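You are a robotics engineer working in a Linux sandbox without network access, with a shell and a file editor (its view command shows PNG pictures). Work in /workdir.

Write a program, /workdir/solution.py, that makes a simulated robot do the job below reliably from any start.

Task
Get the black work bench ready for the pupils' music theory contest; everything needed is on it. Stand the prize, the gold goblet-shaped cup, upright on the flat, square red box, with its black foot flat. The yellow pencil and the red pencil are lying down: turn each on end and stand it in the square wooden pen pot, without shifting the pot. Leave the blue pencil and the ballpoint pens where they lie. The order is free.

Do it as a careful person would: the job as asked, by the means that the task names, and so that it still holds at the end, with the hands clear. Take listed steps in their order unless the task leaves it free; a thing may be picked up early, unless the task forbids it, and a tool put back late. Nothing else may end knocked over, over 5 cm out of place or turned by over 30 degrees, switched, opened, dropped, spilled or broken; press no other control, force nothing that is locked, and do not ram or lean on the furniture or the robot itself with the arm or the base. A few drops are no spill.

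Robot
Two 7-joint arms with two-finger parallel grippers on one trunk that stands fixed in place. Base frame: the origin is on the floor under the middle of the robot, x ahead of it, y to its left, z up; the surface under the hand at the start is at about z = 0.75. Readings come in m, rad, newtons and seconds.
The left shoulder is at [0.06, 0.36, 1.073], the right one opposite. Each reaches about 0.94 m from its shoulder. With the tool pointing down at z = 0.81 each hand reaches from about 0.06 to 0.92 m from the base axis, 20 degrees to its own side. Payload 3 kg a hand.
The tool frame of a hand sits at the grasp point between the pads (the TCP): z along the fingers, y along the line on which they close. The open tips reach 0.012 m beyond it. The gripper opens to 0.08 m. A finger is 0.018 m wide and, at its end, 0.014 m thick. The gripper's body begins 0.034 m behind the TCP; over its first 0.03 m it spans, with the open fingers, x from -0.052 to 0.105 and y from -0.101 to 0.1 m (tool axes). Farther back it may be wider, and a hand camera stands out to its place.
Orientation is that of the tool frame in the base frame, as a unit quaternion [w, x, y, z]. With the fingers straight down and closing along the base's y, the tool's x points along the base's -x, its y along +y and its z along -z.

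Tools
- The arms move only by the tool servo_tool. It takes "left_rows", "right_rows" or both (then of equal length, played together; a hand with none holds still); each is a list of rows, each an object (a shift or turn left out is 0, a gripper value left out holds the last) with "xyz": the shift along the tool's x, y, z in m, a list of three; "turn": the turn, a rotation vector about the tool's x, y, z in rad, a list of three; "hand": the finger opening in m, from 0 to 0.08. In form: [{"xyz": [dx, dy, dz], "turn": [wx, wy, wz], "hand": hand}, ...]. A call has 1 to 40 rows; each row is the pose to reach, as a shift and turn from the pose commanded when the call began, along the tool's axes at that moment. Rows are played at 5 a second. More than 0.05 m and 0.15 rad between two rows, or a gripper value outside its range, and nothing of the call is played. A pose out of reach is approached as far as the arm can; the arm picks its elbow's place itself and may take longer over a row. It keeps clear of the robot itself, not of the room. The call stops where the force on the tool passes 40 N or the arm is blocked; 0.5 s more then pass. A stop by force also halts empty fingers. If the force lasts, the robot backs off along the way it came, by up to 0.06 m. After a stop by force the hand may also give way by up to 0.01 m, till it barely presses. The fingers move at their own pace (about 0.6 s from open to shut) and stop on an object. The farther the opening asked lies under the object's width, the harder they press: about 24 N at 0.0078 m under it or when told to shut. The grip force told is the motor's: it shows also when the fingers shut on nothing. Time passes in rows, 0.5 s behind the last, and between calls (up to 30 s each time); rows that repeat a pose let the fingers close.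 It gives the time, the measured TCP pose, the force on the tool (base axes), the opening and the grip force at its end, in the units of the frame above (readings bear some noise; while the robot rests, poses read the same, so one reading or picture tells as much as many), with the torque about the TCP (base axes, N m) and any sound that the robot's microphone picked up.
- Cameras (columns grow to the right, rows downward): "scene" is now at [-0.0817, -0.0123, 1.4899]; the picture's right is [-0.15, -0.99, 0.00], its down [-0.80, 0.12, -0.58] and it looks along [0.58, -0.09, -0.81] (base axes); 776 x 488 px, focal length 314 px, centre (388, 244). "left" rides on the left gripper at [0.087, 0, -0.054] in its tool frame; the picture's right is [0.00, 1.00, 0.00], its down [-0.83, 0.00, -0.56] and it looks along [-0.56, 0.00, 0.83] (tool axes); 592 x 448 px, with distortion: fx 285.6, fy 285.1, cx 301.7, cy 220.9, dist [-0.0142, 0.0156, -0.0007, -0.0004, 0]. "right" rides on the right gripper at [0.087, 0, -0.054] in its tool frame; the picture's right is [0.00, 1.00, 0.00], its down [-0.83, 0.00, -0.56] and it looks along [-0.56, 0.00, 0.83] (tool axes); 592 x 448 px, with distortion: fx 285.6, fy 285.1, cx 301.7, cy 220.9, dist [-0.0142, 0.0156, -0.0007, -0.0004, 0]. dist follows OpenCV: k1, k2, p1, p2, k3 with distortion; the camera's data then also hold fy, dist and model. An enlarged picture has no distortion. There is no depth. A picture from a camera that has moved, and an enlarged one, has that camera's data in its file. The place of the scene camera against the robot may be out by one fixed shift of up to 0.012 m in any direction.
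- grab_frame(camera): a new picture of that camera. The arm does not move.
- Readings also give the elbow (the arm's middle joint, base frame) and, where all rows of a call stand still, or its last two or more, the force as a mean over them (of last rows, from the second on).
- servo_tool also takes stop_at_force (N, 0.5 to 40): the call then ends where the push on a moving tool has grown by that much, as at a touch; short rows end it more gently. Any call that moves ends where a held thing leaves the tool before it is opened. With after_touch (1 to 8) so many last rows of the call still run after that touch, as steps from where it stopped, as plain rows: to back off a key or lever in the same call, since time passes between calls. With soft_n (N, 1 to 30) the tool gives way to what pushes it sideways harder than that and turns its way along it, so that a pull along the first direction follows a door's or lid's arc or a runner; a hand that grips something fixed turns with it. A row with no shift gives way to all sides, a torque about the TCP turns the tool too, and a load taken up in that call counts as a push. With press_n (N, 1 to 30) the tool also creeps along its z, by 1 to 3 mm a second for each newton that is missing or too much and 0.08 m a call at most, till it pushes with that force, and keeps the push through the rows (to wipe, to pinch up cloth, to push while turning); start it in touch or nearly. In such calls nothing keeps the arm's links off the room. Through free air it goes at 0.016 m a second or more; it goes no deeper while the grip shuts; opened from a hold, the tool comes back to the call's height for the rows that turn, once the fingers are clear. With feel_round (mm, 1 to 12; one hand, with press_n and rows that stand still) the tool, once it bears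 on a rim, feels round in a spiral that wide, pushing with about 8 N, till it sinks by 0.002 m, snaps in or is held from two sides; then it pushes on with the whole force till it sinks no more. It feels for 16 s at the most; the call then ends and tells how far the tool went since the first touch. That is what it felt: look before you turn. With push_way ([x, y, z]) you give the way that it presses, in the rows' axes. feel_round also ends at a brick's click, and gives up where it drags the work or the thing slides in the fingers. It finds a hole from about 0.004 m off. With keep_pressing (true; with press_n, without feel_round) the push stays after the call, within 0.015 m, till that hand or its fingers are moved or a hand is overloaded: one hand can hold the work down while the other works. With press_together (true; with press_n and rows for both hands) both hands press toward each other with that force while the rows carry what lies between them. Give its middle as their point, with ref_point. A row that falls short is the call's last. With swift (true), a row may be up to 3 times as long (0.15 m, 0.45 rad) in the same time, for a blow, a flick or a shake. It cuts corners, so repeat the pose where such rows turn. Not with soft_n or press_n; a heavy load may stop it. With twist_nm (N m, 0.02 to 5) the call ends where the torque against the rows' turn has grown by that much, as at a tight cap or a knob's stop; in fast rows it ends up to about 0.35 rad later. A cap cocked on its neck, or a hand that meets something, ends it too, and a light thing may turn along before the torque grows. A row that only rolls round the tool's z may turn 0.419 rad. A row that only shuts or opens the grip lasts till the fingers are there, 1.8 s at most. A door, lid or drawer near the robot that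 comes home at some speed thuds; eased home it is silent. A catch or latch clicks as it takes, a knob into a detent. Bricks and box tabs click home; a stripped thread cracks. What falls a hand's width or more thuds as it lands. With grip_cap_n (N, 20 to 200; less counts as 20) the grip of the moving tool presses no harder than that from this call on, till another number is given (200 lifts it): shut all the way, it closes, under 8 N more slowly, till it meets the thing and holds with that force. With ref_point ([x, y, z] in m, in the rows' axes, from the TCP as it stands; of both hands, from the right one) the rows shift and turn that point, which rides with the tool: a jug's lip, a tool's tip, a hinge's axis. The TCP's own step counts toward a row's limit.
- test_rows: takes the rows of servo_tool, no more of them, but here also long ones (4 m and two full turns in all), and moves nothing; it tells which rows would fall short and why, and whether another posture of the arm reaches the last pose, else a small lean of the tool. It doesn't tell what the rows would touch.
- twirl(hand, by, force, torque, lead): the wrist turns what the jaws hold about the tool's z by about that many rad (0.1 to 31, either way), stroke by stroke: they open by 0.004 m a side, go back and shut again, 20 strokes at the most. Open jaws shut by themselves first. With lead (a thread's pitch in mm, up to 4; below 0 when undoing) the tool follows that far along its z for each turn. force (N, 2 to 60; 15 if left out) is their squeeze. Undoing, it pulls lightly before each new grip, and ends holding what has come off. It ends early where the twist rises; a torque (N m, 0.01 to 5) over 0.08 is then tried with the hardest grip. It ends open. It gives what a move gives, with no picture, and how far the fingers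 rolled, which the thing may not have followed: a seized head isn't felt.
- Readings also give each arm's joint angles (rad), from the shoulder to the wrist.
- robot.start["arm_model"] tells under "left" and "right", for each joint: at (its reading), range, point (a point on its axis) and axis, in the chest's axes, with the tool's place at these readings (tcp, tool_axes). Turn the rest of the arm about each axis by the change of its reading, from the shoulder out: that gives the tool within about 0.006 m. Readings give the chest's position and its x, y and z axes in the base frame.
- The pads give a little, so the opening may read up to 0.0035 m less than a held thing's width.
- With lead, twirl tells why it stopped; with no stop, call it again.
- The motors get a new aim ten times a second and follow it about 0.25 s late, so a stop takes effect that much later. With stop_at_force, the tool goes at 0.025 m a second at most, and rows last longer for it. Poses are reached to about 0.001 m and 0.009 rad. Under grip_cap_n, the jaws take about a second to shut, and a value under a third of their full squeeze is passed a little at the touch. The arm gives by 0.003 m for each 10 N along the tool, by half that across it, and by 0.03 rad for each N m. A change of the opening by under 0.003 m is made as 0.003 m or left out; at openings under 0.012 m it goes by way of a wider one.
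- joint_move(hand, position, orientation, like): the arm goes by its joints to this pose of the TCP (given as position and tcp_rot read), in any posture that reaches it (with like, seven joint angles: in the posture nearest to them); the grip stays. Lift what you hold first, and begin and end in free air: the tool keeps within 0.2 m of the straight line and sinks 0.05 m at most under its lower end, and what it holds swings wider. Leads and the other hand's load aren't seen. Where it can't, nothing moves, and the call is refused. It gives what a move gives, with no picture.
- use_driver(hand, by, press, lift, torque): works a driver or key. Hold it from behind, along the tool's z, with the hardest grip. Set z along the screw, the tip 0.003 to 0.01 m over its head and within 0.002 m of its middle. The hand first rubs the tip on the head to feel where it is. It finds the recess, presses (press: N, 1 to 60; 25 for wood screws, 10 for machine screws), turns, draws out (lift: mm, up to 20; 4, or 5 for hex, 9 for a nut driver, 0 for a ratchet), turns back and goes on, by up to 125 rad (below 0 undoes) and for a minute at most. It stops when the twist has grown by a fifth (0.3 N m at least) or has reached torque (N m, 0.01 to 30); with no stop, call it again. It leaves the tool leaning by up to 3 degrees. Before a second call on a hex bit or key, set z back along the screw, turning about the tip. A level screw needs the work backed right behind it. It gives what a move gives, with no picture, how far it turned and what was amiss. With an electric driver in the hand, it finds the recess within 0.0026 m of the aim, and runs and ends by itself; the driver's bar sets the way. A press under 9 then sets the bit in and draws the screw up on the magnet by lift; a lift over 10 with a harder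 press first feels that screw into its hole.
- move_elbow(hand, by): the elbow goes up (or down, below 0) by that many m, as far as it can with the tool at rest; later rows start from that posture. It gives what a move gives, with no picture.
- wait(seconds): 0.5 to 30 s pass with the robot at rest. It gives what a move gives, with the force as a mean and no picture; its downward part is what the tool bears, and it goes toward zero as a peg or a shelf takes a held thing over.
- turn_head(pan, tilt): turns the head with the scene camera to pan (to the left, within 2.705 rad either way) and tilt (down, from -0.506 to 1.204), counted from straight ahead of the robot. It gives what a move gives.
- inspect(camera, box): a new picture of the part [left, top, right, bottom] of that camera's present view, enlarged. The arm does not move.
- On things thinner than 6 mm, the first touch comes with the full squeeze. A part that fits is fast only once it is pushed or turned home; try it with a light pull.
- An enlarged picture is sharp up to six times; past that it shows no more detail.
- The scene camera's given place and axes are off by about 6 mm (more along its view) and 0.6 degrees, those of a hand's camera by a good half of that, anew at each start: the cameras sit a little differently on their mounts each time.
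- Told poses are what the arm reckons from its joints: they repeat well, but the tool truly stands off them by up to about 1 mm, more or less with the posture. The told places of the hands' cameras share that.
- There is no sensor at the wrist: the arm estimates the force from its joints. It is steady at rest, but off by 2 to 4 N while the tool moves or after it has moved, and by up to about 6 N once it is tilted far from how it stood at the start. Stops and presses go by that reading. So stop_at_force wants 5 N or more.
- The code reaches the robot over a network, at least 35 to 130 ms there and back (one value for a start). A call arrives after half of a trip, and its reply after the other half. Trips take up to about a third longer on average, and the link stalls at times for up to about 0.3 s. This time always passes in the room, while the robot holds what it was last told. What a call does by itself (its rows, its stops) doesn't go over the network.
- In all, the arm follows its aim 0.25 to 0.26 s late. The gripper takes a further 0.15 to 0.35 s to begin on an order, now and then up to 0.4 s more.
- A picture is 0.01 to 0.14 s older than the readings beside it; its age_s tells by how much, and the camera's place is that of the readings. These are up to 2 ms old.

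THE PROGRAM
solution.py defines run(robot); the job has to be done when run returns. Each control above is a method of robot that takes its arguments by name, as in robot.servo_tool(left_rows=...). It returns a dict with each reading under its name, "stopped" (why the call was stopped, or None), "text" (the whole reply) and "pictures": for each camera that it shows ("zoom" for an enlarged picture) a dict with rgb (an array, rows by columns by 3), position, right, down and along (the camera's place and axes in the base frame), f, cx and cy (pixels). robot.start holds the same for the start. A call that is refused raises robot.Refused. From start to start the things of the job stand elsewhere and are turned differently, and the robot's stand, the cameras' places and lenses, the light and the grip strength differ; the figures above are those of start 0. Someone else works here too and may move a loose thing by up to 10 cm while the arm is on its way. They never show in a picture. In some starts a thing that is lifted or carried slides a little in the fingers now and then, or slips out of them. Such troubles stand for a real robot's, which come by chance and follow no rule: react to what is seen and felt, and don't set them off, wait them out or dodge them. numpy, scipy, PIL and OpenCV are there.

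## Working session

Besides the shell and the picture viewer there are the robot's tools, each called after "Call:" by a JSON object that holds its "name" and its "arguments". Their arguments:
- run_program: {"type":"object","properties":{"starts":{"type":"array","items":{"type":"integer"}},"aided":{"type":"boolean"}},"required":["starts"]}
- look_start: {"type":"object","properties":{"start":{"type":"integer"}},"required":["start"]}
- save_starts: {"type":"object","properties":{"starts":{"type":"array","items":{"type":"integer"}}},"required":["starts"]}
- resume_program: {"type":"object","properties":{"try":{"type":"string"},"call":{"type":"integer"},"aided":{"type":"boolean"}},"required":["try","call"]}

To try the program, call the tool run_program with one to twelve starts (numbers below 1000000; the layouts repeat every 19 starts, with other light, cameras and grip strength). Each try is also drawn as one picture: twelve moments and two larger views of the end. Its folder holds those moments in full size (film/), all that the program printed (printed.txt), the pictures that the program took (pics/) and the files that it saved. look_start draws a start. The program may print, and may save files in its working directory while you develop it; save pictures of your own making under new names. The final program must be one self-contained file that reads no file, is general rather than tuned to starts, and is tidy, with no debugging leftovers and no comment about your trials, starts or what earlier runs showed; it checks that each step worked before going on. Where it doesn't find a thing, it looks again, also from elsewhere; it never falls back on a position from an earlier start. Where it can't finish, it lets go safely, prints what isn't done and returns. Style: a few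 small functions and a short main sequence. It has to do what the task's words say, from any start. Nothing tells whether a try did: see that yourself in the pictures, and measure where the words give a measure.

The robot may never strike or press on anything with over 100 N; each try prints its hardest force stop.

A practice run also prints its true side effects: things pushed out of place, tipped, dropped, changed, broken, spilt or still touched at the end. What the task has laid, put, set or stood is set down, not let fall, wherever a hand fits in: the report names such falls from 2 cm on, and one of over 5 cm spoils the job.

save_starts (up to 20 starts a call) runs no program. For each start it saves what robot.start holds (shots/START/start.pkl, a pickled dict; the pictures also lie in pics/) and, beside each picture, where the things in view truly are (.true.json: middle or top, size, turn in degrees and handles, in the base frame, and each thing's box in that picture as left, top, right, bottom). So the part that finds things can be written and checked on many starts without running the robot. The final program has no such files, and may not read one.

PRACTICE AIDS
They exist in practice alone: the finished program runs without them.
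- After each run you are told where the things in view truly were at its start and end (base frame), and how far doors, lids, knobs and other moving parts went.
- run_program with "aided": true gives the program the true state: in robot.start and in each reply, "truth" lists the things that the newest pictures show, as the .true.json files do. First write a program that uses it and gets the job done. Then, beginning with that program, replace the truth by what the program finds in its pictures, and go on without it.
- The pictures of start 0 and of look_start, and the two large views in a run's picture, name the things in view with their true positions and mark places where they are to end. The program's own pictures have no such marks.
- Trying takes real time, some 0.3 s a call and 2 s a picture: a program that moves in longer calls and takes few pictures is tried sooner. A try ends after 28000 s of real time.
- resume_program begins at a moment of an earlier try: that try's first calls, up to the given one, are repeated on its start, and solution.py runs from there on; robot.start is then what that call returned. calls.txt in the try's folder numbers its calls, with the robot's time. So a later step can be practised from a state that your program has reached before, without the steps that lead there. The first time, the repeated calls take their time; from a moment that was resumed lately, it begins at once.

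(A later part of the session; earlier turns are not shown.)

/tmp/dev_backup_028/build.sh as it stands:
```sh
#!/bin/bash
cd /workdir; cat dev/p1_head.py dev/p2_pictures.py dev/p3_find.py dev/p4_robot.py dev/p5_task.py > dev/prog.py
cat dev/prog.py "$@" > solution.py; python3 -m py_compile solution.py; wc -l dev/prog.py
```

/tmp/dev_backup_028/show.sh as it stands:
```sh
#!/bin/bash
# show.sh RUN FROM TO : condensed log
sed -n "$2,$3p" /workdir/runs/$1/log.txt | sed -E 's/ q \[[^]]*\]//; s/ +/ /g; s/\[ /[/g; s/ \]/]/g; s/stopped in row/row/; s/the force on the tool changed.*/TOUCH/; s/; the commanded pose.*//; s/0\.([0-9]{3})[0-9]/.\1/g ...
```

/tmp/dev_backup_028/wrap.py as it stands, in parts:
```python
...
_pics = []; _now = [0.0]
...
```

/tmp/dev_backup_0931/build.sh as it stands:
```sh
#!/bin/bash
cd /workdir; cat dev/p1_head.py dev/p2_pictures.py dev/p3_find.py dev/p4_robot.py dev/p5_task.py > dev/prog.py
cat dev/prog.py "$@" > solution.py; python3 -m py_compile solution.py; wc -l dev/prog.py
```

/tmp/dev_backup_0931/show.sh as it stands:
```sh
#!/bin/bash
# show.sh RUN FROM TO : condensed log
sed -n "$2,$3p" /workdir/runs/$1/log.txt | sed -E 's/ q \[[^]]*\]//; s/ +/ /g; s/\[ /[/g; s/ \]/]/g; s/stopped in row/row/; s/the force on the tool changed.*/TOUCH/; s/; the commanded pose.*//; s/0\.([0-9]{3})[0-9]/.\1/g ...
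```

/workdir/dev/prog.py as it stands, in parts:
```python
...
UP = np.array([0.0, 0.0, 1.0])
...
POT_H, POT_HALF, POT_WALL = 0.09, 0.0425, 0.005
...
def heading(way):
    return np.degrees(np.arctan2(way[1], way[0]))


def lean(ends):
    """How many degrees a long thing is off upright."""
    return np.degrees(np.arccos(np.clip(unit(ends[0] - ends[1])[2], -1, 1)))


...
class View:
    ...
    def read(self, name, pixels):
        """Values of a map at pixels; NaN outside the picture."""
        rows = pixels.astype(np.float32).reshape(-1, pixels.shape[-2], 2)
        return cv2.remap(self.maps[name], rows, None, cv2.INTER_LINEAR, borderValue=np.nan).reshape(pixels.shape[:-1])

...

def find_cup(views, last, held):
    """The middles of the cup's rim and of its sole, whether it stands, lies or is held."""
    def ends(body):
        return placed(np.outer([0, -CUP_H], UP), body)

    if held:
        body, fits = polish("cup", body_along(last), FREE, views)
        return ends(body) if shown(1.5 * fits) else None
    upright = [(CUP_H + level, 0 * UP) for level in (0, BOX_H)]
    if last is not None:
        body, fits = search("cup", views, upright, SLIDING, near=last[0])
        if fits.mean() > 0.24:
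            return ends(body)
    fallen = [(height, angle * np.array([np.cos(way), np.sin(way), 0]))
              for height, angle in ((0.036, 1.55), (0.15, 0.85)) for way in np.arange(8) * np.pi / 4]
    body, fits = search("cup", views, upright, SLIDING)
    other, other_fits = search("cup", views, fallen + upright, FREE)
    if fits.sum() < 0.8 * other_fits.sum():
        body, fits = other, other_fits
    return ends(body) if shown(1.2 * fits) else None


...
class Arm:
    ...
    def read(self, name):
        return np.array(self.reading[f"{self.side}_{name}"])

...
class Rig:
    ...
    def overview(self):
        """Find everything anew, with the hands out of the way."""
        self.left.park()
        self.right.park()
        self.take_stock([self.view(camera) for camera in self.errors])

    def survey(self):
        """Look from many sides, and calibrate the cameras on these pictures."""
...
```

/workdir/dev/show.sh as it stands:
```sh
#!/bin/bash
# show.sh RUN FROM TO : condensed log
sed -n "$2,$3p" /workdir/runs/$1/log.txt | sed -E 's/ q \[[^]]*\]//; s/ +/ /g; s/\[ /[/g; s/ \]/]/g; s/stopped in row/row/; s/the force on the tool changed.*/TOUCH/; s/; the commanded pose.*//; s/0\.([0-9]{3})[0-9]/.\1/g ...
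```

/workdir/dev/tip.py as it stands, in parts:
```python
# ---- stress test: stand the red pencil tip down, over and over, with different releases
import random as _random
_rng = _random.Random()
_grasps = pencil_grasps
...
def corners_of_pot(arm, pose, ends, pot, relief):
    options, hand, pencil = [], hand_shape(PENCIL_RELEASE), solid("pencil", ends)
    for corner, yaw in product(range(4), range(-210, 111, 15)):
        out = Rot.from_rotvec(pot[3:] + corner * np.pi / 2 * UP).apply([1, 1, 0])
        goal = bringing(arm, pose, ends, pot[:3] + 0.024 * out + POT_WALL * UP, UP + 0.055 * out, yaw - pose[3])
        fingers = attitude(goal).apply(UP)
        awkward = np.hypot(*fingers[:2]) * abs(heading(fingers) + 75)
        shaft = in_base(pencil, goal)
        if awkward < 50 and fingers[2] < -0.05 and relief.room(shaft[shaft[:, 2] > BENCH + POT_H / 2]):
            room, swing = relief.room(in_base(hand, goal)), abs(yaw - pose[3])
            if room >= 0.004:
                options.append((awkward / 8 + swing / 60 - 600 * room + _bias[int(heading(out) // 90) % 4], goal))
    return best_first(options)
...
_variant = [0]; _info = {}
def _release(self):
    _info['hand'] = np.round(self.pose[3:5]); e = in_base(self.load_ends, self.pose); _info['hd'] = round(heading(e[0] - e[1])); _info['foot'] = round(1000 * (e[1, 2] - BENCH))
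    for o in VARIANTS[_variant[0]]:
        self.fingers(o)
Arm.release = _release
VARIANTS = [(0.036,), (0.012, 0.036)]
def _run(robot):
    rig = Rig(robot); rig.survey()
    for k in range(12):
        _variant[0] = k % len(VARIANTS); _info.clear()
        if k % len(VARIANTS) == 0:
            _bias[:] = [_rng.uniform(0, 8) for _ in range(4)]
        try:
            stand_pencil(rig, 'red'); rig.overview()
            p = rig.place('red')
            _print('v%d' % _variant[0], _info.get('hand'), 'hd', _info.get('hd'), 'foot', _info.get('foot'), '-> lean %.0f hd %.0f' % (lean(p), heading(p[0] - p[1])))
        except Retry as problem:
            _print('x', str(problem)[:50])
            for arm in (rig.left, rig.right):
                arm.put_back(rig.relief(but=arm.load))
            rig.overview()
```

```bash
cd /workdir; python3 - <<'E'
s=open('dev/tip.py').read()
s=s.replace("pot[:3] + 0.024 * out + POT_WALL * UP, UP + 0.055 * out","pot[:3] + VARIANTS[_variant[0]][0] * out + POT_WALL * UP, UP + VARIANTS[_variant[0]][1] * out")
s=s.replace("for o in VARIANTS[_variant[0]]:","for o in VARIANTS[_variant[0]][2]:")
s=s.replace("VARIANTS = [(0.036,), (0.012, 0.036)]","VARIANTS = [(0.027, 0.04, (0.012, 0.036)), (0.027, 0.04, (0.036,)), (0.026, 0.06, (0.036,))]")
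s=s.replace("_bias[:] = [_rng.uniform(0, 8) for _ in range(4)]","_bias[:] = [8, 0, 8, 8]")
s=s.replace("awkward / 8 + swing / 60 - 600 * room","awkward / 8 + abs(yaw + 75) / 30 - 600 * room")
s=s.replace("'-> lean %.0f hd %.0f' % (lean(p), heading(p[0] - p[1])))","'-> lean %.0f hd %.0f' % (lean(p), heading(p[0] - p[1])), [t['centre'] for t in _pics[-3]['truth'] if t['name'] == 'pen pot' or t['name'] == 'pencil' and t['centre'][2] > 0.78])\n            if lean(p) > 25: rig.survey()")
s=s.replace("            rig.overview()\n","            rig.survey()\n")
s+='''
def find_cup(views, last, held):
    return last if last is not None else _find_cup(views, last, held)
'''
s=s.replace("import random as _random","import random as _random\n_find_cup = find_cup")
open('dev/tip.py','w').write(s)
E
dev/build.sh dev/wrap.py dev/tip.py
```

```text
915 dev/prog.py
```

Call:
{"name": "run_program", "arguments": {"starts": [1,5,20,24], "aided": true}}

```text
start 1: the program ran to its end; ended at 783 s after 498 calls; force stops 0; side effects: none; picture: runs/036_start1/film.png
truly, at the start (base frame, m): cup trophy middle [0.494, -0.011, 0.85], turned -154.0 degrees; medal box middle [0.541, -0.335, 0.767], turned 4.0 degrees; pencil middle [0.76, 0.252, 0.754], turned -6.0 degrees; pencil middle [0.76, 0.217, 0.754], turned -2.0 degrees; battery tester test key middle [0.713, -0.12, 0.774], slid to -0.0 (shut 0.0, open 0.003); pen pot middle [0.59, 0.13, 0.795], turned 0.0 degrees; battery tester middle [0.748, -0.12, 0.761], turned -90.0 degrees; battery tester bay spring middle [0.78, -0.095, 0.768], slid to -0.0 (shut 0.0, open 0.003); mobile phone home key middle [0.716, -0.257, 0.759], slid to -0.0 (shut 0.0, open 0.001); air conditioner remote battery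 cover middle [0.704, 0.04, 0.78], turned to 0.0 degrees (shut 0.0, open 115.0); mobile phone middle [0.78, -0.25, 0.754], turned -84.0 degrees; air conditioner remote timer key middle [0.752, 0.024, 0.774], slid to -0.0 (shut 0.0, open 0.003); air conditioner remote swing key middle [0.776, 0.024, 0.774], slid to -0.0 (shut 0.0, open 0.003); air conditioner remote mode key middle [0.8, 0.024, 0.774], slid to -0.0 (shut 0.0, open 0.003); air conditioner remote cooler key middle [0.752, 0.056, 0.774], slid to -0.0 (shut 0.0, open 0.003); air conditioner remote warmer key middle [0.776, 0.056, 0.774], slid to -0.0 (shut 0.0, open 0.003)
truly, at the end (base frame, m): cup trophy middle [0.494, -0.011, 0.85], turned -154.0 degrees; medal box middle [0.541, -0.335, 0.767], turned 4.0 degrees; pencil middle [0.76, 0.252, 0.754], turned -6.0 degrees; pencil middle [0.561, 0.144, 0.817], turned 104.0 degrees; label printer power key middle [0.724, -0.394, 0.776], slid to -0.0 (shut 0.0, open 0.003); label printer letter z key middle [0.749, -0.392, 0.776], slid to -0.0 (shut 0.0, open 0.003); label printer letter x key middle [0.749, -0.409, 0.776], slid to -0.0 (shut 0.0, open 0.003); label printer clear key middle [0.724, -0.44, 0.776], slid to -0.0 (shut 0.0, open 0.003); label printer letter a key middle [0.767, -0.387, 0.776], slid to -0.0 (shut 0.0, open 0.003); label printer letter c key middle [0.749, -0.426, 0.776], slid to -0.0 (shut 0.0, open 0.003); label printer letter s key middle [0.767, -0.404, 0.776], slid to -0.0 (shut 0.0, open 0.003); label printer letter v key middle [0.749, -0.443, 0.776], slid to -0.0 (shut 0.0, open 0.003); label printer letter d key middle [0.767, -0.421, 0.776], slid to -0.0 (shut 0.0, open 0.003); label printer letter q key middle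 [0.785, -0.382, 0.776], slid to -0.0 (shut 0.0, open 0.003); label printer letter w key middle [0.785, -0.399, 0.776], slid to -0.0 (shut 0.0, open 0.003); label printer letter f key middle [0.767, -0.438, 0.776], slid to -0.0 (shut 0.0, open 0.003)
truly, parts that move: battery tester test key slides from 0 (shut) to 3 (open) mm: -0 at the start, -0 to -0 on the way, -0 at the end; battery tester bay spring slides from 0 (shut) to 3 (open) mm: -0 at the start, -0 to -0 on the way, -0 at the end; mobile phone home key slides from 0 (shut) to 1 (open) mm: -0 at the start, -0 to -0 on the way, -0 at the end; air conditioner remote battery cover turns from 0 (shut) to 115 (open) degrees: 0 at the start, 0 to 0 on the way, 0 at the end; air conditioner remote timer key slides from 0 (shut) to 3 (open) mm: -0 at the start, -0 to -0 on the way, -0 at the end; air conditioner remote swing key slides from 0 (shut) to 3 (open) mm: -0 at the start, -0 to -0 on the way, -0 at the end; air conditioner remote mode key slides from 0 (shut) to 3 (open) mm: -0 at the start, -0 to -0 on the way, -0 at the end; air conditioner remote cooler key slides from 0 (shut) to 3 (open) mm: -0 at the start, -0 to -0 on the way, -0 at the end
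v0 [-75.  86.] hd 131 foot 19 -> lean 19 hd 176 [[0.557, 0.162, 0.834]]
v1 [105. -49.] hd 134 foot 20 -> lean 52 hd 134 [[0.583, 0.137, 0.808]]
v2 [105. -60.] hd 133 foot 21 -> lean 8 hd 134 [[0.557, 0.163, 0.834]]
x stopped in row 4 (left hand): the held thing left 
v1 [-75. -14.] hd 139 foot 21 -> lean 8 hd 129 [[0.557, 0.163, 0.835]]
v2 [105. -47.] hd 136 foot 25 -> lean 8 hd 129 [[0.557, 0.163, 0.834]]
v0 [105. -45.] hd 131 foot 23 -> lean 7 hd 122 [[0.557, 0.163, 0.835]]
x stopped in row 5 (left hand): the held thing left 
v2 [-75.  -9.] hd 133 foot 21 -> lean 10 hd 122 [[0.557, 0.163, 0.834]]
v0 [106. -44.] hd 136 foot 23 -> lean 5 hd 136 [[0.557, 0.164, 0.835]]
v1 [105. -43.] hd 133 foot 23 -> lean 7 hd 150 [[0.557, 0.163, 0.835]]
x stopped in row 10 (left hand): the held thing left

start 5: the program ran to its end; ended at 707 s after 482 calls; force stops 0; side effects: none; picture: runs/036_start5/film.png
truly, at the start (base frame, m): cup trophy middle [0.444, -0.221, 0.85], turned -68.0 degrees; medal box middle [0.608, -0.102, 0.767], turned 148.0 degrees; pencil middle [0.76, 0.202, 0.754], turned -6.0 degrees; pencil middle [0.76, 0.167, 0.754], turned -2.0 degrees; battery tester test key middle [0.713, -0.17, 0.774], slid to -0.0 (shut 0.0, open 0.003); pen pot middle [0.59, 0.08, 0.795], turned 0.0 degrees; air conditioner remote battery cover middle [0.704, -0.01, 0.78], turned to 0.0 degrees (shut 0.0, open 115.0); battery tester middle [0.748, -0.17, 0.761], turned -90.0 degrees; mobile phone home key middle [0.716, -0.307, 0.759], slid to -0.0 (shut 0.0, open 0.001); air conditioner remote timer key middle [0.752, -0.026, 0.774], slid to -0.0 (shut 0.0, open 0.003); air conditioner remote cooler key middle [0.752, 0.006, 0.774], slid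 to -0.0 (shut 0.0, open 0.003); air conditioner remote swing key middle [0.776, -0.026, 0.774], slid to -0.0 (shut 0.0, open 0.003); mobile phone middle [0.78, -0.3, 0.754], turned -84.0 degrees
truly, at the end (base frame, m): cup trophy middle [0.444, -0.221, 0.85], turned -68.0 degrees; medal box middle [0.608, -0.102, 0.767], turned 148.0 degrees; pencil middle [0.76, 0.202, 0.754], turned -6.0 degrees; pencil middle [0.555, 0.113, 0.835], turned -41.0 degrees; label printer power key middle [0.724, -0.444, 0.776], slid to -0.0 (shut 0.0, open 0.003); label printer letter z key middle [0.749, -0.442, 0.776], slid to -0.0 (shut 0.0, open 0.003); label printer letter a key middle [0.767, -0.437, 0.776], slid to -0.0 (shut 0.0, open 0.003); mobile phone home key middle [0.716, -0.307, 0.759], slid to -0.0 (shut 0.0, open 0.001); label printer letter q key middle [0.785, -0.432, 0.776], slid to -0.0 (shut 0.0, open 0.003); label printer clear key middle [0.724, -0.49, 0.776], slid to -0.0 (shut 0.0, open 0.003); label printer letter w key middle [0.785, -0.449, 0.776], slid to -0.0 (shut 0.0, open 0.003); mobile phone middle [0.78, -0.3, 0.754], turned -84.0 degrees; battery tester test key middle [0.713, -0.17, 0.774], slid to -0.0 (shut 0.0, open 0.003); label printer battery cover middle [0.851, -0.455, 0.782], turned to 0.0 degrees (shut 0.0, open 115.0); label printer print key middle [0.724, -0.565, 0.776], slid to -0.0 (shut 0.0, open 0.003); label printer middle [0.812, -0.51, 0.771], turned -90.0 degrees
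truly, parts that move: battery tester test key slides from 0 (shut) to 3 (open) mm: -0 at the start, -0 to -0 on the way, -0 at the end; air conditioner remote battery cover turns from 0 (shut) to 115 (open) degrees: 0 at the start, 0 to 0 on the way, 0 at the end; mobile phone home key slides from 0 (shut) to 1 (open) mm: -0 at the start, -0 to -0 on the way, -0 at the end; air conditioner remote timer key slides from 0 (shut) to 3 (open) mm: -0 at the start, -0 to -0 on the way, -0 at the end; air conditioner remote cooler key slides from 0 (shut) to 3 (open) mm: -0 at the start, -0 to -0 on the way, -0 at the end; air conditioner remote swing key slides from 0 (shut) to 3 (open) mm: -0 at the start, -0 to -0 on the way, -0 at the end; label printer power key slides from 0 (shut) to 3 (open) mm: -0 at the start, -0 to -0 on the way, -0 at the end; label printer letter z key slides from 0 (shut) to 3 (open) mm: -0 at the start, -0 to -0 on the way, -0 at the end
v0 [105. -77.] hd 139 foot 3 -> lean 1 hd -168 [[0.562, 0.108, 0.835]]
v1 [105. -39.] hd 137 foot 5 -> lean 7 hd 162 [[0.557, 0.109, 0.835]]
v2 [ 90. -45.] hd 133 foot 2 -> lean 8 hd 128 [[0.557, 0.113, 0.835]]
v0 [105. -46.] hd 144 foot 4 -> lean 6 hd 148 [[0.556, 0.113, 0.835]]
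v1 [105. -43.] hd 133 foot 2 -> lean 7 hd 116 [[0.558, 0.113, 0.835]]
v2 [105. -46.] hd 136 foot 4 -> lean 9 hd 134 [[0.556, 0.113, 0.835]]
v0 [105. -46.] hd 137 foot 4 -> lean 7 hd 136 [[0.556, 0.113, 0.835]]
v1 [105. -47.] hd 134 foot 4 -> lean 7 hd 113 [[0.558, 0.113, 0.835]]
v2 [105. -46.] hd 134 foot 4 -> lean 8 hd 145 [[0.555, 0.113, 0.835]]
v0 [105. -45.] hd 131 foot 3 -> lean 7 hd 133 [[0.555, 0.113, 0.835]]
v1 [105. -46.] hd 135 foot 2 -> lean 6 hd 118 [[0.557, 0.113, 0.835]]
v2 [105. -46.] hd 136 foot 3 -> lean 9 hd 143 [[0.555, 0.113, 0.835]]

start 20: the program ran to its end; ended at 781 s after 514 calls; force stops 0; side effects: none; picture: runs/036_start20/film.png
truly, at the start (base frame, m): cup trophy middle [0.494, -0.011, 0.85], turned -154.0 degrees; medal box middle [0.541, -0.335, 0.767], turned 4.0 degrees; pencil middle [0.76, 0.252, 0.754], turned -6.0 degrees; pen pot top [0.59, 0.13, 0.755], turned 0.0 degrees; pencil middle [0.76, 0.217, 0.754], turned -2.0 degrees; pen pot middle [0.59, 0.13, 0.795], turned 0.0 degrees; battery tester test key middle [0.713, -0.12, 0.774], slid to -0.0 (shut 0.0, open 0.003); mobile phone home key middle [0.716, -0.257, 0.759], slid to -0.0 (shut 0.0, open 0.001); battery tester middle [0.748, -0.12, 0.761], turned -90.0 degrees; label printer power key middle [0.724, -0.394, 0.776], slid to -0.0 (shut 0.0, open 0.003); mobile phone middle [0.78, -0.25, 0.754], turned -84.0 degrees; label printer letter z key middle [0.749, -0.392, 0.776], slid to -0.0 (shut 0.0, open 0.003); label printer letter a key middle [0.767, -0.387, 0.776], slid to -0.0 (shut 0.0, open 0.003); label printer letter x key middle [0.749, -0.409, 0.776], slid to -0.0 (shut 0.0, open 0.003); label printer clear key middle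 [0.724, -0.44, 0.776], slid to -0.0 (shut 0.0, open 0.003); label printer letter q key middle [0.785, -0.382, 0.776], slid to -0.0 (shut 0.0, open 0.003)
truly, at the end (base frame, m): cup trophy middle [0.494, -0.011, 0.85], turned -154.0 degrees; medal box middle [0.541, -0.335, 0.767], turned 4.0 degrees; pencil middle [0.76, 0.252, 0.754], turned -6.0 degrees; pen pot top [0.584, 0.153, 0.755], turned 3.0 degrees; pencil middle [0.549, 0.185, 0.834], turned 151.0 degrees; label printer power key middle [0.724, -0.394, 0.776], slid to -0.0 (shut 0.0, open 0.003); label printer letter z key middle [0.749, -0.392, 0.776], slid to -0.0 (shut 0.0, open 0.003); label printer letter x key middle [0.749, -0.409, 0.776], slid to -0.0 (shut 0.0, open 0.003); label printer clear key middle [0.724, -0.44, 0.776], slid to -0.0 (shut 0.0, open 0.003); label printer letter a key middle [0.767, -0.387, 0.776], slid to -0.0 (shut 0.0, open 0.003); label printer letter c key middle [0.749, -0.426, 0.776], slid to -0.0 (shut 0.0, open 0.003); label printer letter s key middle [0.767, -0.404, 0.776], slid to -0.0 (shut 0.0, open 0.003); label printer letter v key middle [0.749, -0.443, 0.776], slid to -0.0 (shut 0.0, open 0.003); label printer letter d key middle [0.767, -0.421, 0.776], slid to -0.0 (shut 0.0, open 0.003); label printer letter q key middle [0.785, -0.382, 0.776], slid to -0.0 (shut 0.0, open 0.003); label printer letter w key middle [0.785, -0.399, 0.776], slid to -0.0 (shut 0.0, open 0.003)
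truly, parts that move: battery tester test key slides from 0 (shut) to 3 (open) mm: -0 at the start, -0 to -0 on the way, -0 at the end; mobile phone home key slides from 0 (shut) to 1 (open) mm: -0 at the start, -0 to -0 on the way, -0 at the end; label printer power key slides from 0 (shut) to 3 (open) mm: -0 at the start, -0 to -0 on the way, -0 at the end; label printer letter z key slides from 0 (shut) to 3 (open) mm: -0 at the start, -0 to -0 on the way, -0 at the end; label printer letter a key slides from 0 (shut) to 3 (open) mm: -0 at the start, -0 to -0 on the way, -0 at the end; label printer letter x key slides from 0 (shut) to 3 (open) mm: -0 at the start, -0 to -0 on the way, -0 at the end; label printer clear key slides from 0 (shut) to 3 (open) mm: -0 at the start, -0 to -0 on the way, -0 at the end; label printer letter q key slides from 0 (shut) to 3 (open) mm: -0 at the start, -0 to -0 on the way, -0 at the end
v0 [-75.  84.] hd 133 foot 22 -> lean 7 hd 136 [[0.557, 0.163, 0.835]]
v1 [105. -44.] hd 133 foot 22 -> lean 8 hd 131 [[0.557, 0.163, 0.834]]
v2 [105. -47.] hd 134 foot 23 -> lean 8 hd 137 [[0.557, 0.163, 0.834]]
v0 [105. -45.] hd 133 foot 23 -> lean 5 hd 145 [[0.557, 0.163, 0.835]]
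v1 [105. -43.] hd 135 foot 23 -> lean 8 hd 143 [[0.556, 0.163, 0.835]]
x stopped in row 5 (left hand): the held thing left 
x stopped in row 6 (left hand): the held thing left 
v1 [105. -67.] hd 138 foot 22 -> lean 6 hd -165 [[0.552, 0.173, 0.835]]
x stopped in row 7 (left hand): the held thing left 
v0 [105. -48.] hd 136 foot 22 -> lean 6 hd 135 [[0.549, 0.184, 0.835]]
v1 [105. -43.] hd 137 foot 21 -> lean 8 hd 149 [[0.549, 0.184, 0.834]]
v2 [105. -45.] hd 140 foot 24 -> lean 8 hd 153 [[0.549, 0.185, 0.834]]

start 24: the program ran to its end; ended at 747 s after 495 calls; force stops 0; side effects: none; picture: runs/036_start24/film.png
truly, at the start (base frame, m): cup trophy middle [0.444, -0.221, 0.85], turned -68.0 degrees; medal box middle [0.608, -0.102, 0.767], turned 148.0 degrees; pencil middle [0.76, 0.202, 0.754], turned -6.0 degrees; pencil middle [0.76, 0.167, 0.754], turned -2.0 degrees; pen pot middle [0.59, 0.08, 0.795], turned 0.0 degrees; battery tester test key middle [0.713, -0.17, 0.774], slid to -0.0 (shut 0.0, open 0.003); air conditioner remote battery cover middle [0.704, -0.01, 0.78], turned to 0.0 degrees (shut 0.0, open 115.0); battery tester middle [0.748, -0.17, 0.761], turned -90.0 degrees; air conditioner remote timer key middle [0.752, -0.026, 0.774], slid to -0.0 (shut 0.0, open 0.003); mobile phone home key middle [0.716, -0.307, 0.759], slid to -0.0 (shut 0.0, open 0.001); air conditioner remote swing key middle [0.776, -0.026, 0.774], slid to -0.0 (shut 0.0, open 0.003); air conditioner remote cooler key middle [0.752, 0.006, 0.774], slid to -0.0 (shut 0.0, open 0.003); air conditioner remote warmer key middle [0.776, 0.006, 0.774], slid to -0.0 (shut 0.0, open 0.003); air conditioner remote mode key middle [0.8, -0.026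, 0.774], slid to -0.0 (shut 0.0, open 0.003); air conditioner remote middle [0.77, -0.01, 0.761], turned -90.0 degrees; mobile phone middle [0.78, -0.3, 0.754], turned -84.0 degrees
truly, at the end (base frame, m): cup trophy middle [0.444, -0.221, 0.85], turned -68.0 degrees; medal box middle [0.608, -0.102, 0.767], turned 148.0 degrees; pencil middle [0.76, 0.202, 0.754], turned -6.0 degrees; pencil middle [0.552, 0.112, 0.835], turned -46.0 degrees; label printer power key middle [0.724, -0.444, 0.776], slid to -0.0 (shut 0.0, open 0.003); label printer letter z key middle [0.749, -0.442, 0.776], slid to -0.0 (shut 0.0, open 0.003); label printer letter a key middle [0.767, -0.437, 0.776], slid to -0.0 (shut 0.0, open 0.003); mobile phone home key middle [0.716, -0.307, 0.759], slid to -0.0 (shut 0.0, open 0.001); label printer letter q key middle [0.785, -0.432, 0.776], slid to -0.0 (shut 0.0, open 0.003); label printer letter w key middle [0.785, -0.449, 0.776], slid to -0.0 (shut 0.0, open 0.003); mobile phone middle [0.78, -0.3, 0.754], turned -84.0 degrees; battery tester test key middle [0.713, -0.17, 0.774], slid to -0.0 (shut 0.0, open 0.003); label printer battery cover middle [0.851, -0.455, 0.782], turned to 0.0 degrees (shut 0.0, open 115.0); label printer print key middle [0.724, -0.565, 0.776], slid to -0.0 (shut 0.0, open 0.003); label printer middle [0.812, -0.51, 0.771], turned -90.0 degrees; battery tester middle [0.748, -0.17, 0.761], turned -90.0 degrees
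truly, parts that move: battery tester test key slides from 0 (shut) to 3 (open) mm: -0 at the start, -0 to -0 on the way, -0 at the end; air conditioner remote battery cover turns from 0 (shut) to 115 (open) degrees: 0 at the start, 0 to 0 on the way, 0 at the end; air conditioner remote timer key slides from 0 (shut) to 3 (open) mm: -0 at the start, -0 to -0 on the way, -0 at the end; mobile phone home key slides from 0 (shut) to 1 (open) mm: -0 at the start, -0 to -0 on the way, -0 at the end; air conditioner remote swing key slides from 0 (shut) to 3 (open) mm: -0 at the start, -0 to -0 on the way, -0 at the end; air conditioner remote cooler key slides from 0 (shut) to 3 (open) mm: -0 at the start, -0 to -0 on the way, -0 at the end; air conditioner remote warmer key slides from 0 (shut) to 3 (open) mm: -0 at the start, -0 to -0 on the way, -0 at the end; air conditioner remote mode key slides from 0 (shut) to 3 (open) mm: -0 at the start, -0 to -0 on the way, -0 at the end
v0 [105. -78.] hd 138 foot 5 -> lean 9 hd 143 [[0.557, 0.113, 0.835]]
v1 [105. -48.] hd 139 foot 6 -> lean 9 hd 145 [[0.556, 0.113, 0.835]]
v2 [105. -49.] hd 134 foot 4 -> lean 9 hd 138 [[0.556, 0.113, 0.835]]
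v0 [105. -48.] hd 135 foot 4 -> lean 9 hd 147 [[0.554, 0.113, 0.835]]
v1 [105. -47.] hd 134 foot 4 -> lean 8 hd 122 [[0.554, 0.112, 0.835]]
x row 1 steps farther than a row can; nothing moved
v0 [-75.  51.] hd 141 foot 3 -> lean 8 hd 146 [[0.554, 0.112, 0.835]]
v1 [105. -45.] hd 138 foot 4 -> lean 8 hd 132 [[0.553, 0.112, 0.835]]
v2 [105. -48.] hd 134 foot 2 -> lean 10 hd 131 [[0.553, 0.112, 0.835]]
v0 [105. -49.] hd 137 foot 2 -> lean 7 hd 125 [[0.553, 0.112, 0.835]]
v1 [105. -45.] hd 132 foot 2 -> lean 7 hd 160 [[0.553, 0.108, 0.835]]
v2 [105. -45.] hd 137 foot 4 -> lean 9 hd 151 [[0.552, 0.112, 0.835]]
```

```bash
cd /workdir; grep -n "held thing left" runs/036_start20/log.txt runs/036_start1/log.txt | cut -c1-120; grep -n "see.* pot" runs/036_start20/log.txt | grep -o "^[0-9]*:.*pot \[[^]]*\]\|ERR.*" | paste - - | awk 'NR%3==0' | cut -c1-110 | sed -n 8,22p; grep -n "REFUSED" runs/036_start24/log.txt
```

```text
runs/036_start20/log.txt:232:245 352.6 l 28 [0.5485 0.1701 0.991 ] [-47.7 -34.7  -0.2] F [3.2, -1.6, -0.5] w 0.0 21.8 q 
runs/036_start20/log.txt:273:291 428.6 l 30 [0.5512 0.1675 1.0002] [116.3  35.4   0.1] F [1.5, -1.2, -1.6] w 0.0 23.9 q 
runs/036_start20/log.txt:353:379 566.5 l 21 [0.5505 0.1771 0.9762] [105.5 -43.6  -2.6] F [0.8, -1.2, 2.4] w 0.0 23.4 q [
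runs/036_start1/log.txt:163:176 288.9 l 28 [0.5497 0.1707 0.982 ] [-48.6 -34.5  -0.1] F [-1.9, -0.8, 1.9] w 0.0 26.7 q [
runs/036_start1/log.txt:305:326 515.6 l 29 [0.5515 0.17   0.9905] [-53.2 -35.   -0.4] F [-0.7, -1.5, 1.0] w 0.0 28.2 q [
runs/036_start1/log.txt:448:477 744.6 l 27 [0.5505 0.1687 0.9999] [ -7.8 -38.1  -0.5] F [-0.4, -1.0, 1.6] w 0.0 28.6 q [
ERR [-0. -0.  0.] 1/0 0.1s	290:     see 104 pot [0.5884 0.1308 0.795 ]
312:     see 113 pot [0.5857 0.1465 0.795 ]	ERR [-0. -0.  0.] 3/0 0.1s
ERR [0. 0. 0.] 3/0 0.1s	343:     see 125 pot [0.5863 0.1473 0.795 ]
380:     see 140 pot [0.586  0.1479 0.795 ]	ERR [-0.  1.  0.] 3/0 0.1s
395:     see 149 pot [0.5838 0.1526 0.795 ]	ERR [-0. -0.  0.] 3/0 0.1s
ERR [-0.  0.  0.] 3/0 0.1s	430:     see 161 pot [0.5838 0.1524 0.795 ]
458:     see 170 pot [0.5837 0.153  0.795 ]	ERR [-0. -0.  0.] 3/0 0.1s
235:REFUSED servo_tool row 1 steps farther than a row can; nothing moved
```

```bash
cd /workdir; dev/show.sh 036_start20 214 234;  echo; dev/show.sh 036_start20 256 300; echo; dev/show.sh 036_start20 340 372; echo; dev/show.sh 036_start24 226 240
```

```text
 see 74 cup [.494 -.011 0.85] lean 0 hd 0 ERR [0. -0. 0.] -154/0 0.0s
 see 74 yellow [.772 .251 .754] lean 90 hd -6 144/142/111 ERR [12. -0. 1.] -6/30 0.3s
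 see 74 red [.555 .165 0.849] lean 8 hd 143 106/87/30 ERR [-1. 2. 14.] 137/90 0.4s
228 332.0 r 11 [.667 -.107 1.1391] [90.1 -0.3 0.] F [-0.3, -2.3, 0.8] w .080 0.1 
229 test 8 ok
230 test 20 ok
231 333.7 l 2 [0.66 .360 1.1302] [-90. 5.4 -0.3] F [0.2, -0.4, 0.5] w .020 0.1 
232 336.9 l 12 [.549 .169 1.0453] [-37.2 -35. 0.] F [3.0, -0.1, 0.3] w .020 0.1 
 see 77 red [.555 .164 .844] lean 7 hd 137 91/151/170 ERR [-1. 1. 9.] 137/90 0.3s
 see 77 pot [.589 .131 0.795] yaw 90.5 87/58/54 ERR [0. 2. 0.] 1/0 0.1s
236 339.1 l 3 [.550 .168 1.0457] [-42.7 -35. -0.] F [2.8, -0.9, 0.4] w .020 0.0 
237 344.7 l 23 [.550 .169 .942] [-43.1 -35.1 -0.1] F [1.9, -2.0, 1.2] w .020 0.0 7 
 see 80 red [.555 .163 0.846] lean 9 hd 132 92/149/157 ERR [-1. 0. 11.] 137/90 0.3s
 see 80 pot [.589 .130 0.795] yaw 90.5 85/32/56 ERR [0. 1. 0.] 1/0 0.1s
241 346.9 l 3 [.549 .170 .941] [-47.8 -35.1 0.5] F [3.2, -1.8, -1.0] w .020 0.0 
242 349.5 l 10 [.548 .169 .903] [-48.3 -34.7 0.1] F [2.0, -1.1, 1.3] w .020 0.2 7 
243 350.9 l 2 [.548 .169 .903] [-48.2 -35.1 -0.3] F [1.3, -1.1, 1.0] w .008 29.8 
244 test 12 ok
245 352.6 l 28 [.548 .170 0.991] [-47.7 -34.7 -0.2] F [3.2, -1.6, -0.5] w 0.0 21.8 row 5 (left hand): the held thing left the tool
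246 354.2 l 2 [.548 .170 .990] [-47.7 -34.7 -0.2] F [2.7, -1.5, 0.0] w 0.036 0.0 
247 356.2 l 7 [.548 .170 1.1204] [-47.7 -34.7 -0.2] F [0.9, -0.3, -0.4] w 0.036 0.1 

272 test 20 ok
273 404.8 l 2 [.659 .360 1.1302] [-89.8 5.3 -0.1] F [1.2, 0.0, -0.2] w .019 0.1 
274 412.2 l 33 [.551 0.168 1.0455] [119.2 35. -0.1] F [3.4, -1.7, -1.0] w .019 0.1 
 see 92 red [.552 .167 .839] lean 7 hd 125 0/60/169 ERR [-2. 4. 5.] 134/91 0.3s
 see 92 pot [.588 .129 0.795] yaw 91.8 22/0/61 ERR [-1. -1. 0.] 1/0 0.1s
278 414.4 l 3 [.548 .172 1.0458] [125.7 35.1 -0.1] F [2.0, -1.7, 0.2] w .019 0.2 
279 420.3 l 24 [.547 .173 .937] [125.6 35.1 -0.] F [1.9, -1.5, 1.0] w .019 0.0 7 
 see 95 red [.554 .163 .841] lean 5 hd 125 55/121/129 ERR [-1. 1. 7.] 134/91 0.3s
 see 95 pot [.588 .129 0.795] yaw 92.2 11/3/55 ERR [-0. -0. 0.] 1/0 0.1s
283 422.5 l 3 [.551 .168 .937] [124.8 35. 0.1] F [2.0, -0.4, 0.5] w .019 0.1 
284 425.1 l 10 [.551 .167 .899] [124.9 35.2 0.1] F [3.5, -1.4, 1.8] w .019 0.1 7 
285 426.5 l 2 [.551 .167 .899] [124.4 35.1 0.1] F [3.4, -0.7, 1.5] w .007 30.3 
286 test 12 left hand would fall short: row 8, 9, 10, 11, 12 (row 8: joint 2, 7 at its end (1 is at the shoulder); short by 0.006 m and 2.374 rad; another posture of the 
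287 test 12 left hand would fall short: row 8, 9, 10, 11, 12 (row 8: joint 2, 7 at its end (1 is at the shoulder); short by 0.005 m and 2.112 rad; another posture of the 
288 test 12 left hand would fall short: row 8, 9, 10, 11, 12 (row 8: joint 2, 7 at its end (1 is at the shoulder); short by 0.006 m and 2.635 rad; another posture of the 
289 test 12 left hand would fall short: row 8, 9, 10, 11, 12 (row 8: joint 2, 7 at its end (1 is at the shoulder); short by 0.005 m and 1.85 rad; another posture of the a
290 test 12 ok
291 428.6 l 30 [.551 .167 1.0002] [116.3 35.4 0.1] F [1.5, -1.2, -1.6] w 0.0 23.9 row 6 (left hand): the held thing left the tool
292 430.0 l 2 [.551 .167 1.] [116.2 35.4 -0.1] F [2.3, -0.8, -2.0] w .011 0.0 
293 431.4 l 2 [.551 .167 1.] [116.2 35.4 -0.1] F [2.2, -0.9, -2.1] w 0.036 0.1 
294 433.2 l 7 [.550 .168 1.1041] [116.2 35.4 -0.1] F [2.1, -2.4, -2.6] w 0.036 0.1 ['left hand out of reach, approached as far as the arm can: row 6 (row 6: the arm would
295 438.2 l 0 [.660 .359 1.1302] [-90. 4.9 -0.2] F [-0.1, 0.1, 0.0] w 0.036 0.0 
296 439.4 l 3 [.659 .360 1.1296] [-89.9 4.9 0.3] F [0.0, 0.5, 0.5] w 0.036 0.0 
297 441.7 r 0 [.660 -.359 1.1297] [89.8 5.2 0.] F [1.1, -0.6, 0.0] w .080 0.0 
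298 442.9 r 3 [.660 -.360 1.1301] [90.2 4.6 -0.1] F [0.7, -1.1, -0.1] w .080 0.1 
299 446.4 l 15 [.519 .150 1.1307] [-0.1 4.7 0.] F [1.6, 0.2, 0.4] w 0.036 0.1 
301 450.2 l 15 [.680 .160 1.1011] [-80.1 -30. 0.2] F [1.3, -1.5, -1.6] w 0.036 0.1 
303 454.0 l 15 [.759 .139 1.12] [-165.1 -29.9 0.4] F [-2.2, -0.6, 0.4] w 0.036 0.1 
305 457.6 l 14 [0.659 .359 1.1309] [-89.9 4.7 -0.] F [0.6, -1.9, -0.5] w 0.036 0.1 
307 461.3 r 15 [.520 -.150 1.1308] [-0.1 5. 0.2] F [-1.9, -3.0, -0.9] w .080 0.1 
309 465.1 r 15 [0.679 -.159 1.0999] [80.1 -30.1 0.2] F [-1.9, -0.5, 1.0] w .080 0.1 
311 468.9 r 15 [.760 -.140 1.12] [164.8 -30. 0.2] F [-1.7, -2.1, 0.0] w .080 0.0 
313 472.4 r 14 [0.66 -.360 1.1294] [90.1 5.5 -0.5] F [-0.8, -0.7, -0.7] w .080 0.0 
CAL {'left': [2, -4, 3, 3, -7, -9], 'right': [1, -1, -5, 2, -3, 2], 'scene': [14, -7, -7, -3, 4, -14]}
 see 104 pot [.588 .130 0.795] yaw 91.2 80/63/63/64/51/45/42/43/85 0.2s
 see 104 box [.540 -.333 0.767] yaw 4.5 0/0/41/55/71/72/26/76/79 ERR [-1. 2. 0.] 4/0 0.2s
 see 104 cup [.494 -.011 0.85] lean 0 hd 0 ERR [0. -0. 0.] -154/0 0.0s
 see 104 yellow [.772 .251 .753] lean 90 hd -6 95/141/131/142/134/0/159/117/152 ERR [13. -0. -0.] -6/30 2.1s
 see 104 red [.566 .160 .826] lean 41 hd 167 127/132/113/79/136/61/72/27/97 ERR [-7. 2. 10.] 168/96 1.9s
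316 482.5 r 11 [.668 -.108 1.1386] [90.2 -0.2 0.2] F [-1.3, -2.0, -0.6] w .080 0.1 
317 test 8 ok
318 test 20 left hand would fall short: row 16, 17, 18, 19, 20 (row 16: joint 2, 7 at its end (1 is at the shoulder); short by 0.004 m and 1.222 rad; another posture of t
319 test 20 ok
320 484.2 l 2 [.659 .359 1.1307] [-89.8 4.7 -0.] F [1.1, 0.0, 0.3] w .019 0.0 
321 488.0 l 16 [.529 .168 1.0105] [-12.5 -35. -0.1] F [2.4, 0.1, 0.8] w .019 0.1 

364 545.6 l 4 [.544 .171 1.0549] [7.3 -35.1 0.] F [3.1, -0.5, 0.2] w .019 0.0 
365 551.2 l 23 [.544 .171 .953] [7.4 -34.8 0.] F [3.6, -0.6, 1.3] w .019 0.0 7 
 see 125 red [.550 .172 .849] lean 6 hd -178 102/124/136 ERR [-1. -0. 15.] -163/95 0.3s
 see 125 pot [.586 .147 0.795] yaw 92.8 82/72/60 ERR [0. 0. 0.] 3/0 0.1s
369 553.3 l 3 [.544 .172 .953] [1.7 -35. 0.] F [5.0, -0.8, -0.3] w .019 0.0 
370 556.0 l 10 [.544 .172 .915] [1.7 -35.1 0.] F [3.2, -2.0, 1.5] w .019 0.0 7 
371 557.4 l 2 [.544 .172 .915] [2.2 -35.2 -0.] F [2.9, -1.7, 1.2] w 0.007 30.0 
372 test 12 ok
373 562.1 l 20 [.549 .180 1.0082] [104.5 -45.2 -3.] F [0.3, 0.1, 0.9] w 0.007 29.5 
 see 128 red [.554 .176 .934] lean 7 hd 132 129/149/150 ERR [-1. 1. 7.] 137/84 0.3s
 see 128 pot [.585 .146 0.795] yaw 93.2 79/81/61 ERR [-0. -0. 0.] 3/0 0.1s
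377 test 12 ok
378 564.4 l 3 [.550 .177 1.0165] [105.3 -43.5 -2.6] F [0.1, 0.5, -0.8] w 0.007 29.9 
379 566.5 l 21 [.550 .177 .976] [105.5 -43.6 -2.6] F [0.8, -1.2, 2.4] w 0.0 23.4 7 row 7 (left hand): the held thing left the tool
380 568.1 l 2 [.550 .176 .976] [105.5 -43.6 -2.6] F [0.7, -1.2, 2.0] w 0.036 0.0 
381 570.1 l 7 [.550 .176 1.1199] [105.4 -43.5 -2.5] F [1.0, -0.2, -0.9] w 0.036 0.0 
382 574.4 l 0 [.660 .360 1.1299] [-90.1 4.9 -0.2] F [-0.8, -1.2, -0.7] w 0.036 0.1 
383 575.6 l 3 [.660 0.36 1.1301] [-90.1 5. 0.3] F [-0.3, -0.8, -1.2] w 0.036 0.1 
384 577.6 r 0 [.659 -0.36 1.1295] [90.2 5. -0.] F [-2.4, -1.5, -0.5] w .080 0.1 
385 578.9 r 3 [.660 -.360 1.1304] [89.8 4.9 0.] F [-2.8, -0.8, 0.3] w .080 0.2 
386 582.4 l 15 [.519 .148 1.1298] [0. 5.2 0.2] F [1.1, -0.3, -0.3] w 0.036 0.1 
388 586.2 l 15 [.680 .161 1.0993] [-79.8 -30. -0.3] F [0.5, -0.3, -0.9] w 0.036 0.0 
390 590.0 l 15 [0.76 .139 1.121] [-164.8 -29.9 0.] F [-1.1, -0.5, 0.7] w 0.036 0.1 
392 593.6 l 14 [0.661 .360 1.1281] [-90.1 5.1 0.1] F [1.7, -0.8, 1.1] w 0.036 0.0 
394 597.4 r 15 [.519 -.149 1.1303] [-0.2 5. 0.2] F [-2.1, -1.8, -1.1] w .080 0.2 
396 601.2 r 15 [.680 -.160 1.1] [80.1 -30. 0.1] F [-1.9, -0.7, -0.1] w .080 0.0 
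398 605.0 r 15 [.759 -.139 1.1213] [165.2 -30.1 -0.2] F [-3.6, -2.6, -0.3] w .080 0.1 
400 608.7 r 14 [.659 -.360 1.1303] [89.9 4.7 0.2] F [-2.3, -1.1, -0.2] w .080 0.0 
CAL {'left': [1, -4, 3, 4, -8, -9], 'right': [1, 0, -6, 1, -2, 3], 'scene': [14, -7, -7, -3, 4, -14]}
 see 137 pot [.585 .147 0.795] yaw 92.9 85/67/55/65/54/44/36/41/86 0.2s
 see 137 box [.540 -.333 0.767] yaw 4.5 0/0/35/54/69/72/25/77/79 ERR [-1. 2. 0.] 4/0 0.2s
 see 137 cup [.494 -.011 0.85] lean 0 hd 0 ERR [0. -0. 0.] -154/0 0.0s
 see 137 yellow [.772 .251 .753] lean 90 hd -6 98/144/140/142/136/0/157/112/152 ERR [12. -0. -0.] -6/30 2.0s

235 342.1 l 34 [.547 .118 1.0225] [122. 34.8 -0.2] F [1.2, 0.3, -1.0] w .020 0.0 
 see 71 red [.548 .117 .822] lean 2 hd 138 0/60/146 ERR [-5. 6. -12.] -53/88 0.3s
 see 71 pot [0.586 .075 0.795] yaw 92.4 0/0/59 ERR [-2. -5. 0.] 2/0 0.1s
239 351.7 l 40 [.547 .119 1.022] [-146. 34.8 -0.3] F [3.2, -1.4, -1.4] w .020 0.1 
240 354.6 l 12 [0.547 .118 1.0228] [-221.5 34.8 -0.1] F [2.2, 0.1, -1.4] w .020 0.0 
241 360.3 l 23 [.546 .119 .920] [-221.4 35.2 0.1] F [1.2, 0.0, -1.2] w .020 0.0 7 
 see 74 red [0.55 .112 .828] lean 7 hd 122 62/132/104 ERR [-4. 1. -7.] -53/88 0.4s
 see 74 pot [.586 .078 0.795] yaw 91.7 56/6/53 ERR [-1. -2. 0.] 2/0 0.1s
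245 369.7 l 40 [0.546 0.12 .919] [26.1 35. -0.5] F [0.8, 0.4, -0.5] w .020 0.0 ['left hand out of reach, approached as far as the arm can: row 38 (row 38: joint 5, 6 at i
REFUSED servo_tool row 1 steps farther than a row can; nothing moved
246 370.7 l 9 [.545 .120 .927] [26. 35.5 -0.7] F [1.4, -1.2, 0.5] w .020 0.1 ['left hand out of reach, approached as far as the arm can: row 2 (row 2: joint 5, 6 at its e
247 375.8 l 0 [.659 .360 1.1299] [-89.9 5.1 0.1] F [1.3, -0.8, -0.7] w .020 0.1 
248 377.7 r 0 [.660 -.360 1.1299] [90.1 4.8 0.1] F [-0.6, 2.0, 0.6] w .080 0.0 
249 381.3 l 15 [.519 .149 1.1297] [0.3 5. -0.1] F [0.0, -2.8, 0.1] w .020 0.0 
251 385.0 l 15 [.680 .159 1.0997] [-80.6 -30.1 -0.3] F [0.1, 0.1, 0.5] w .020 0.1 
```

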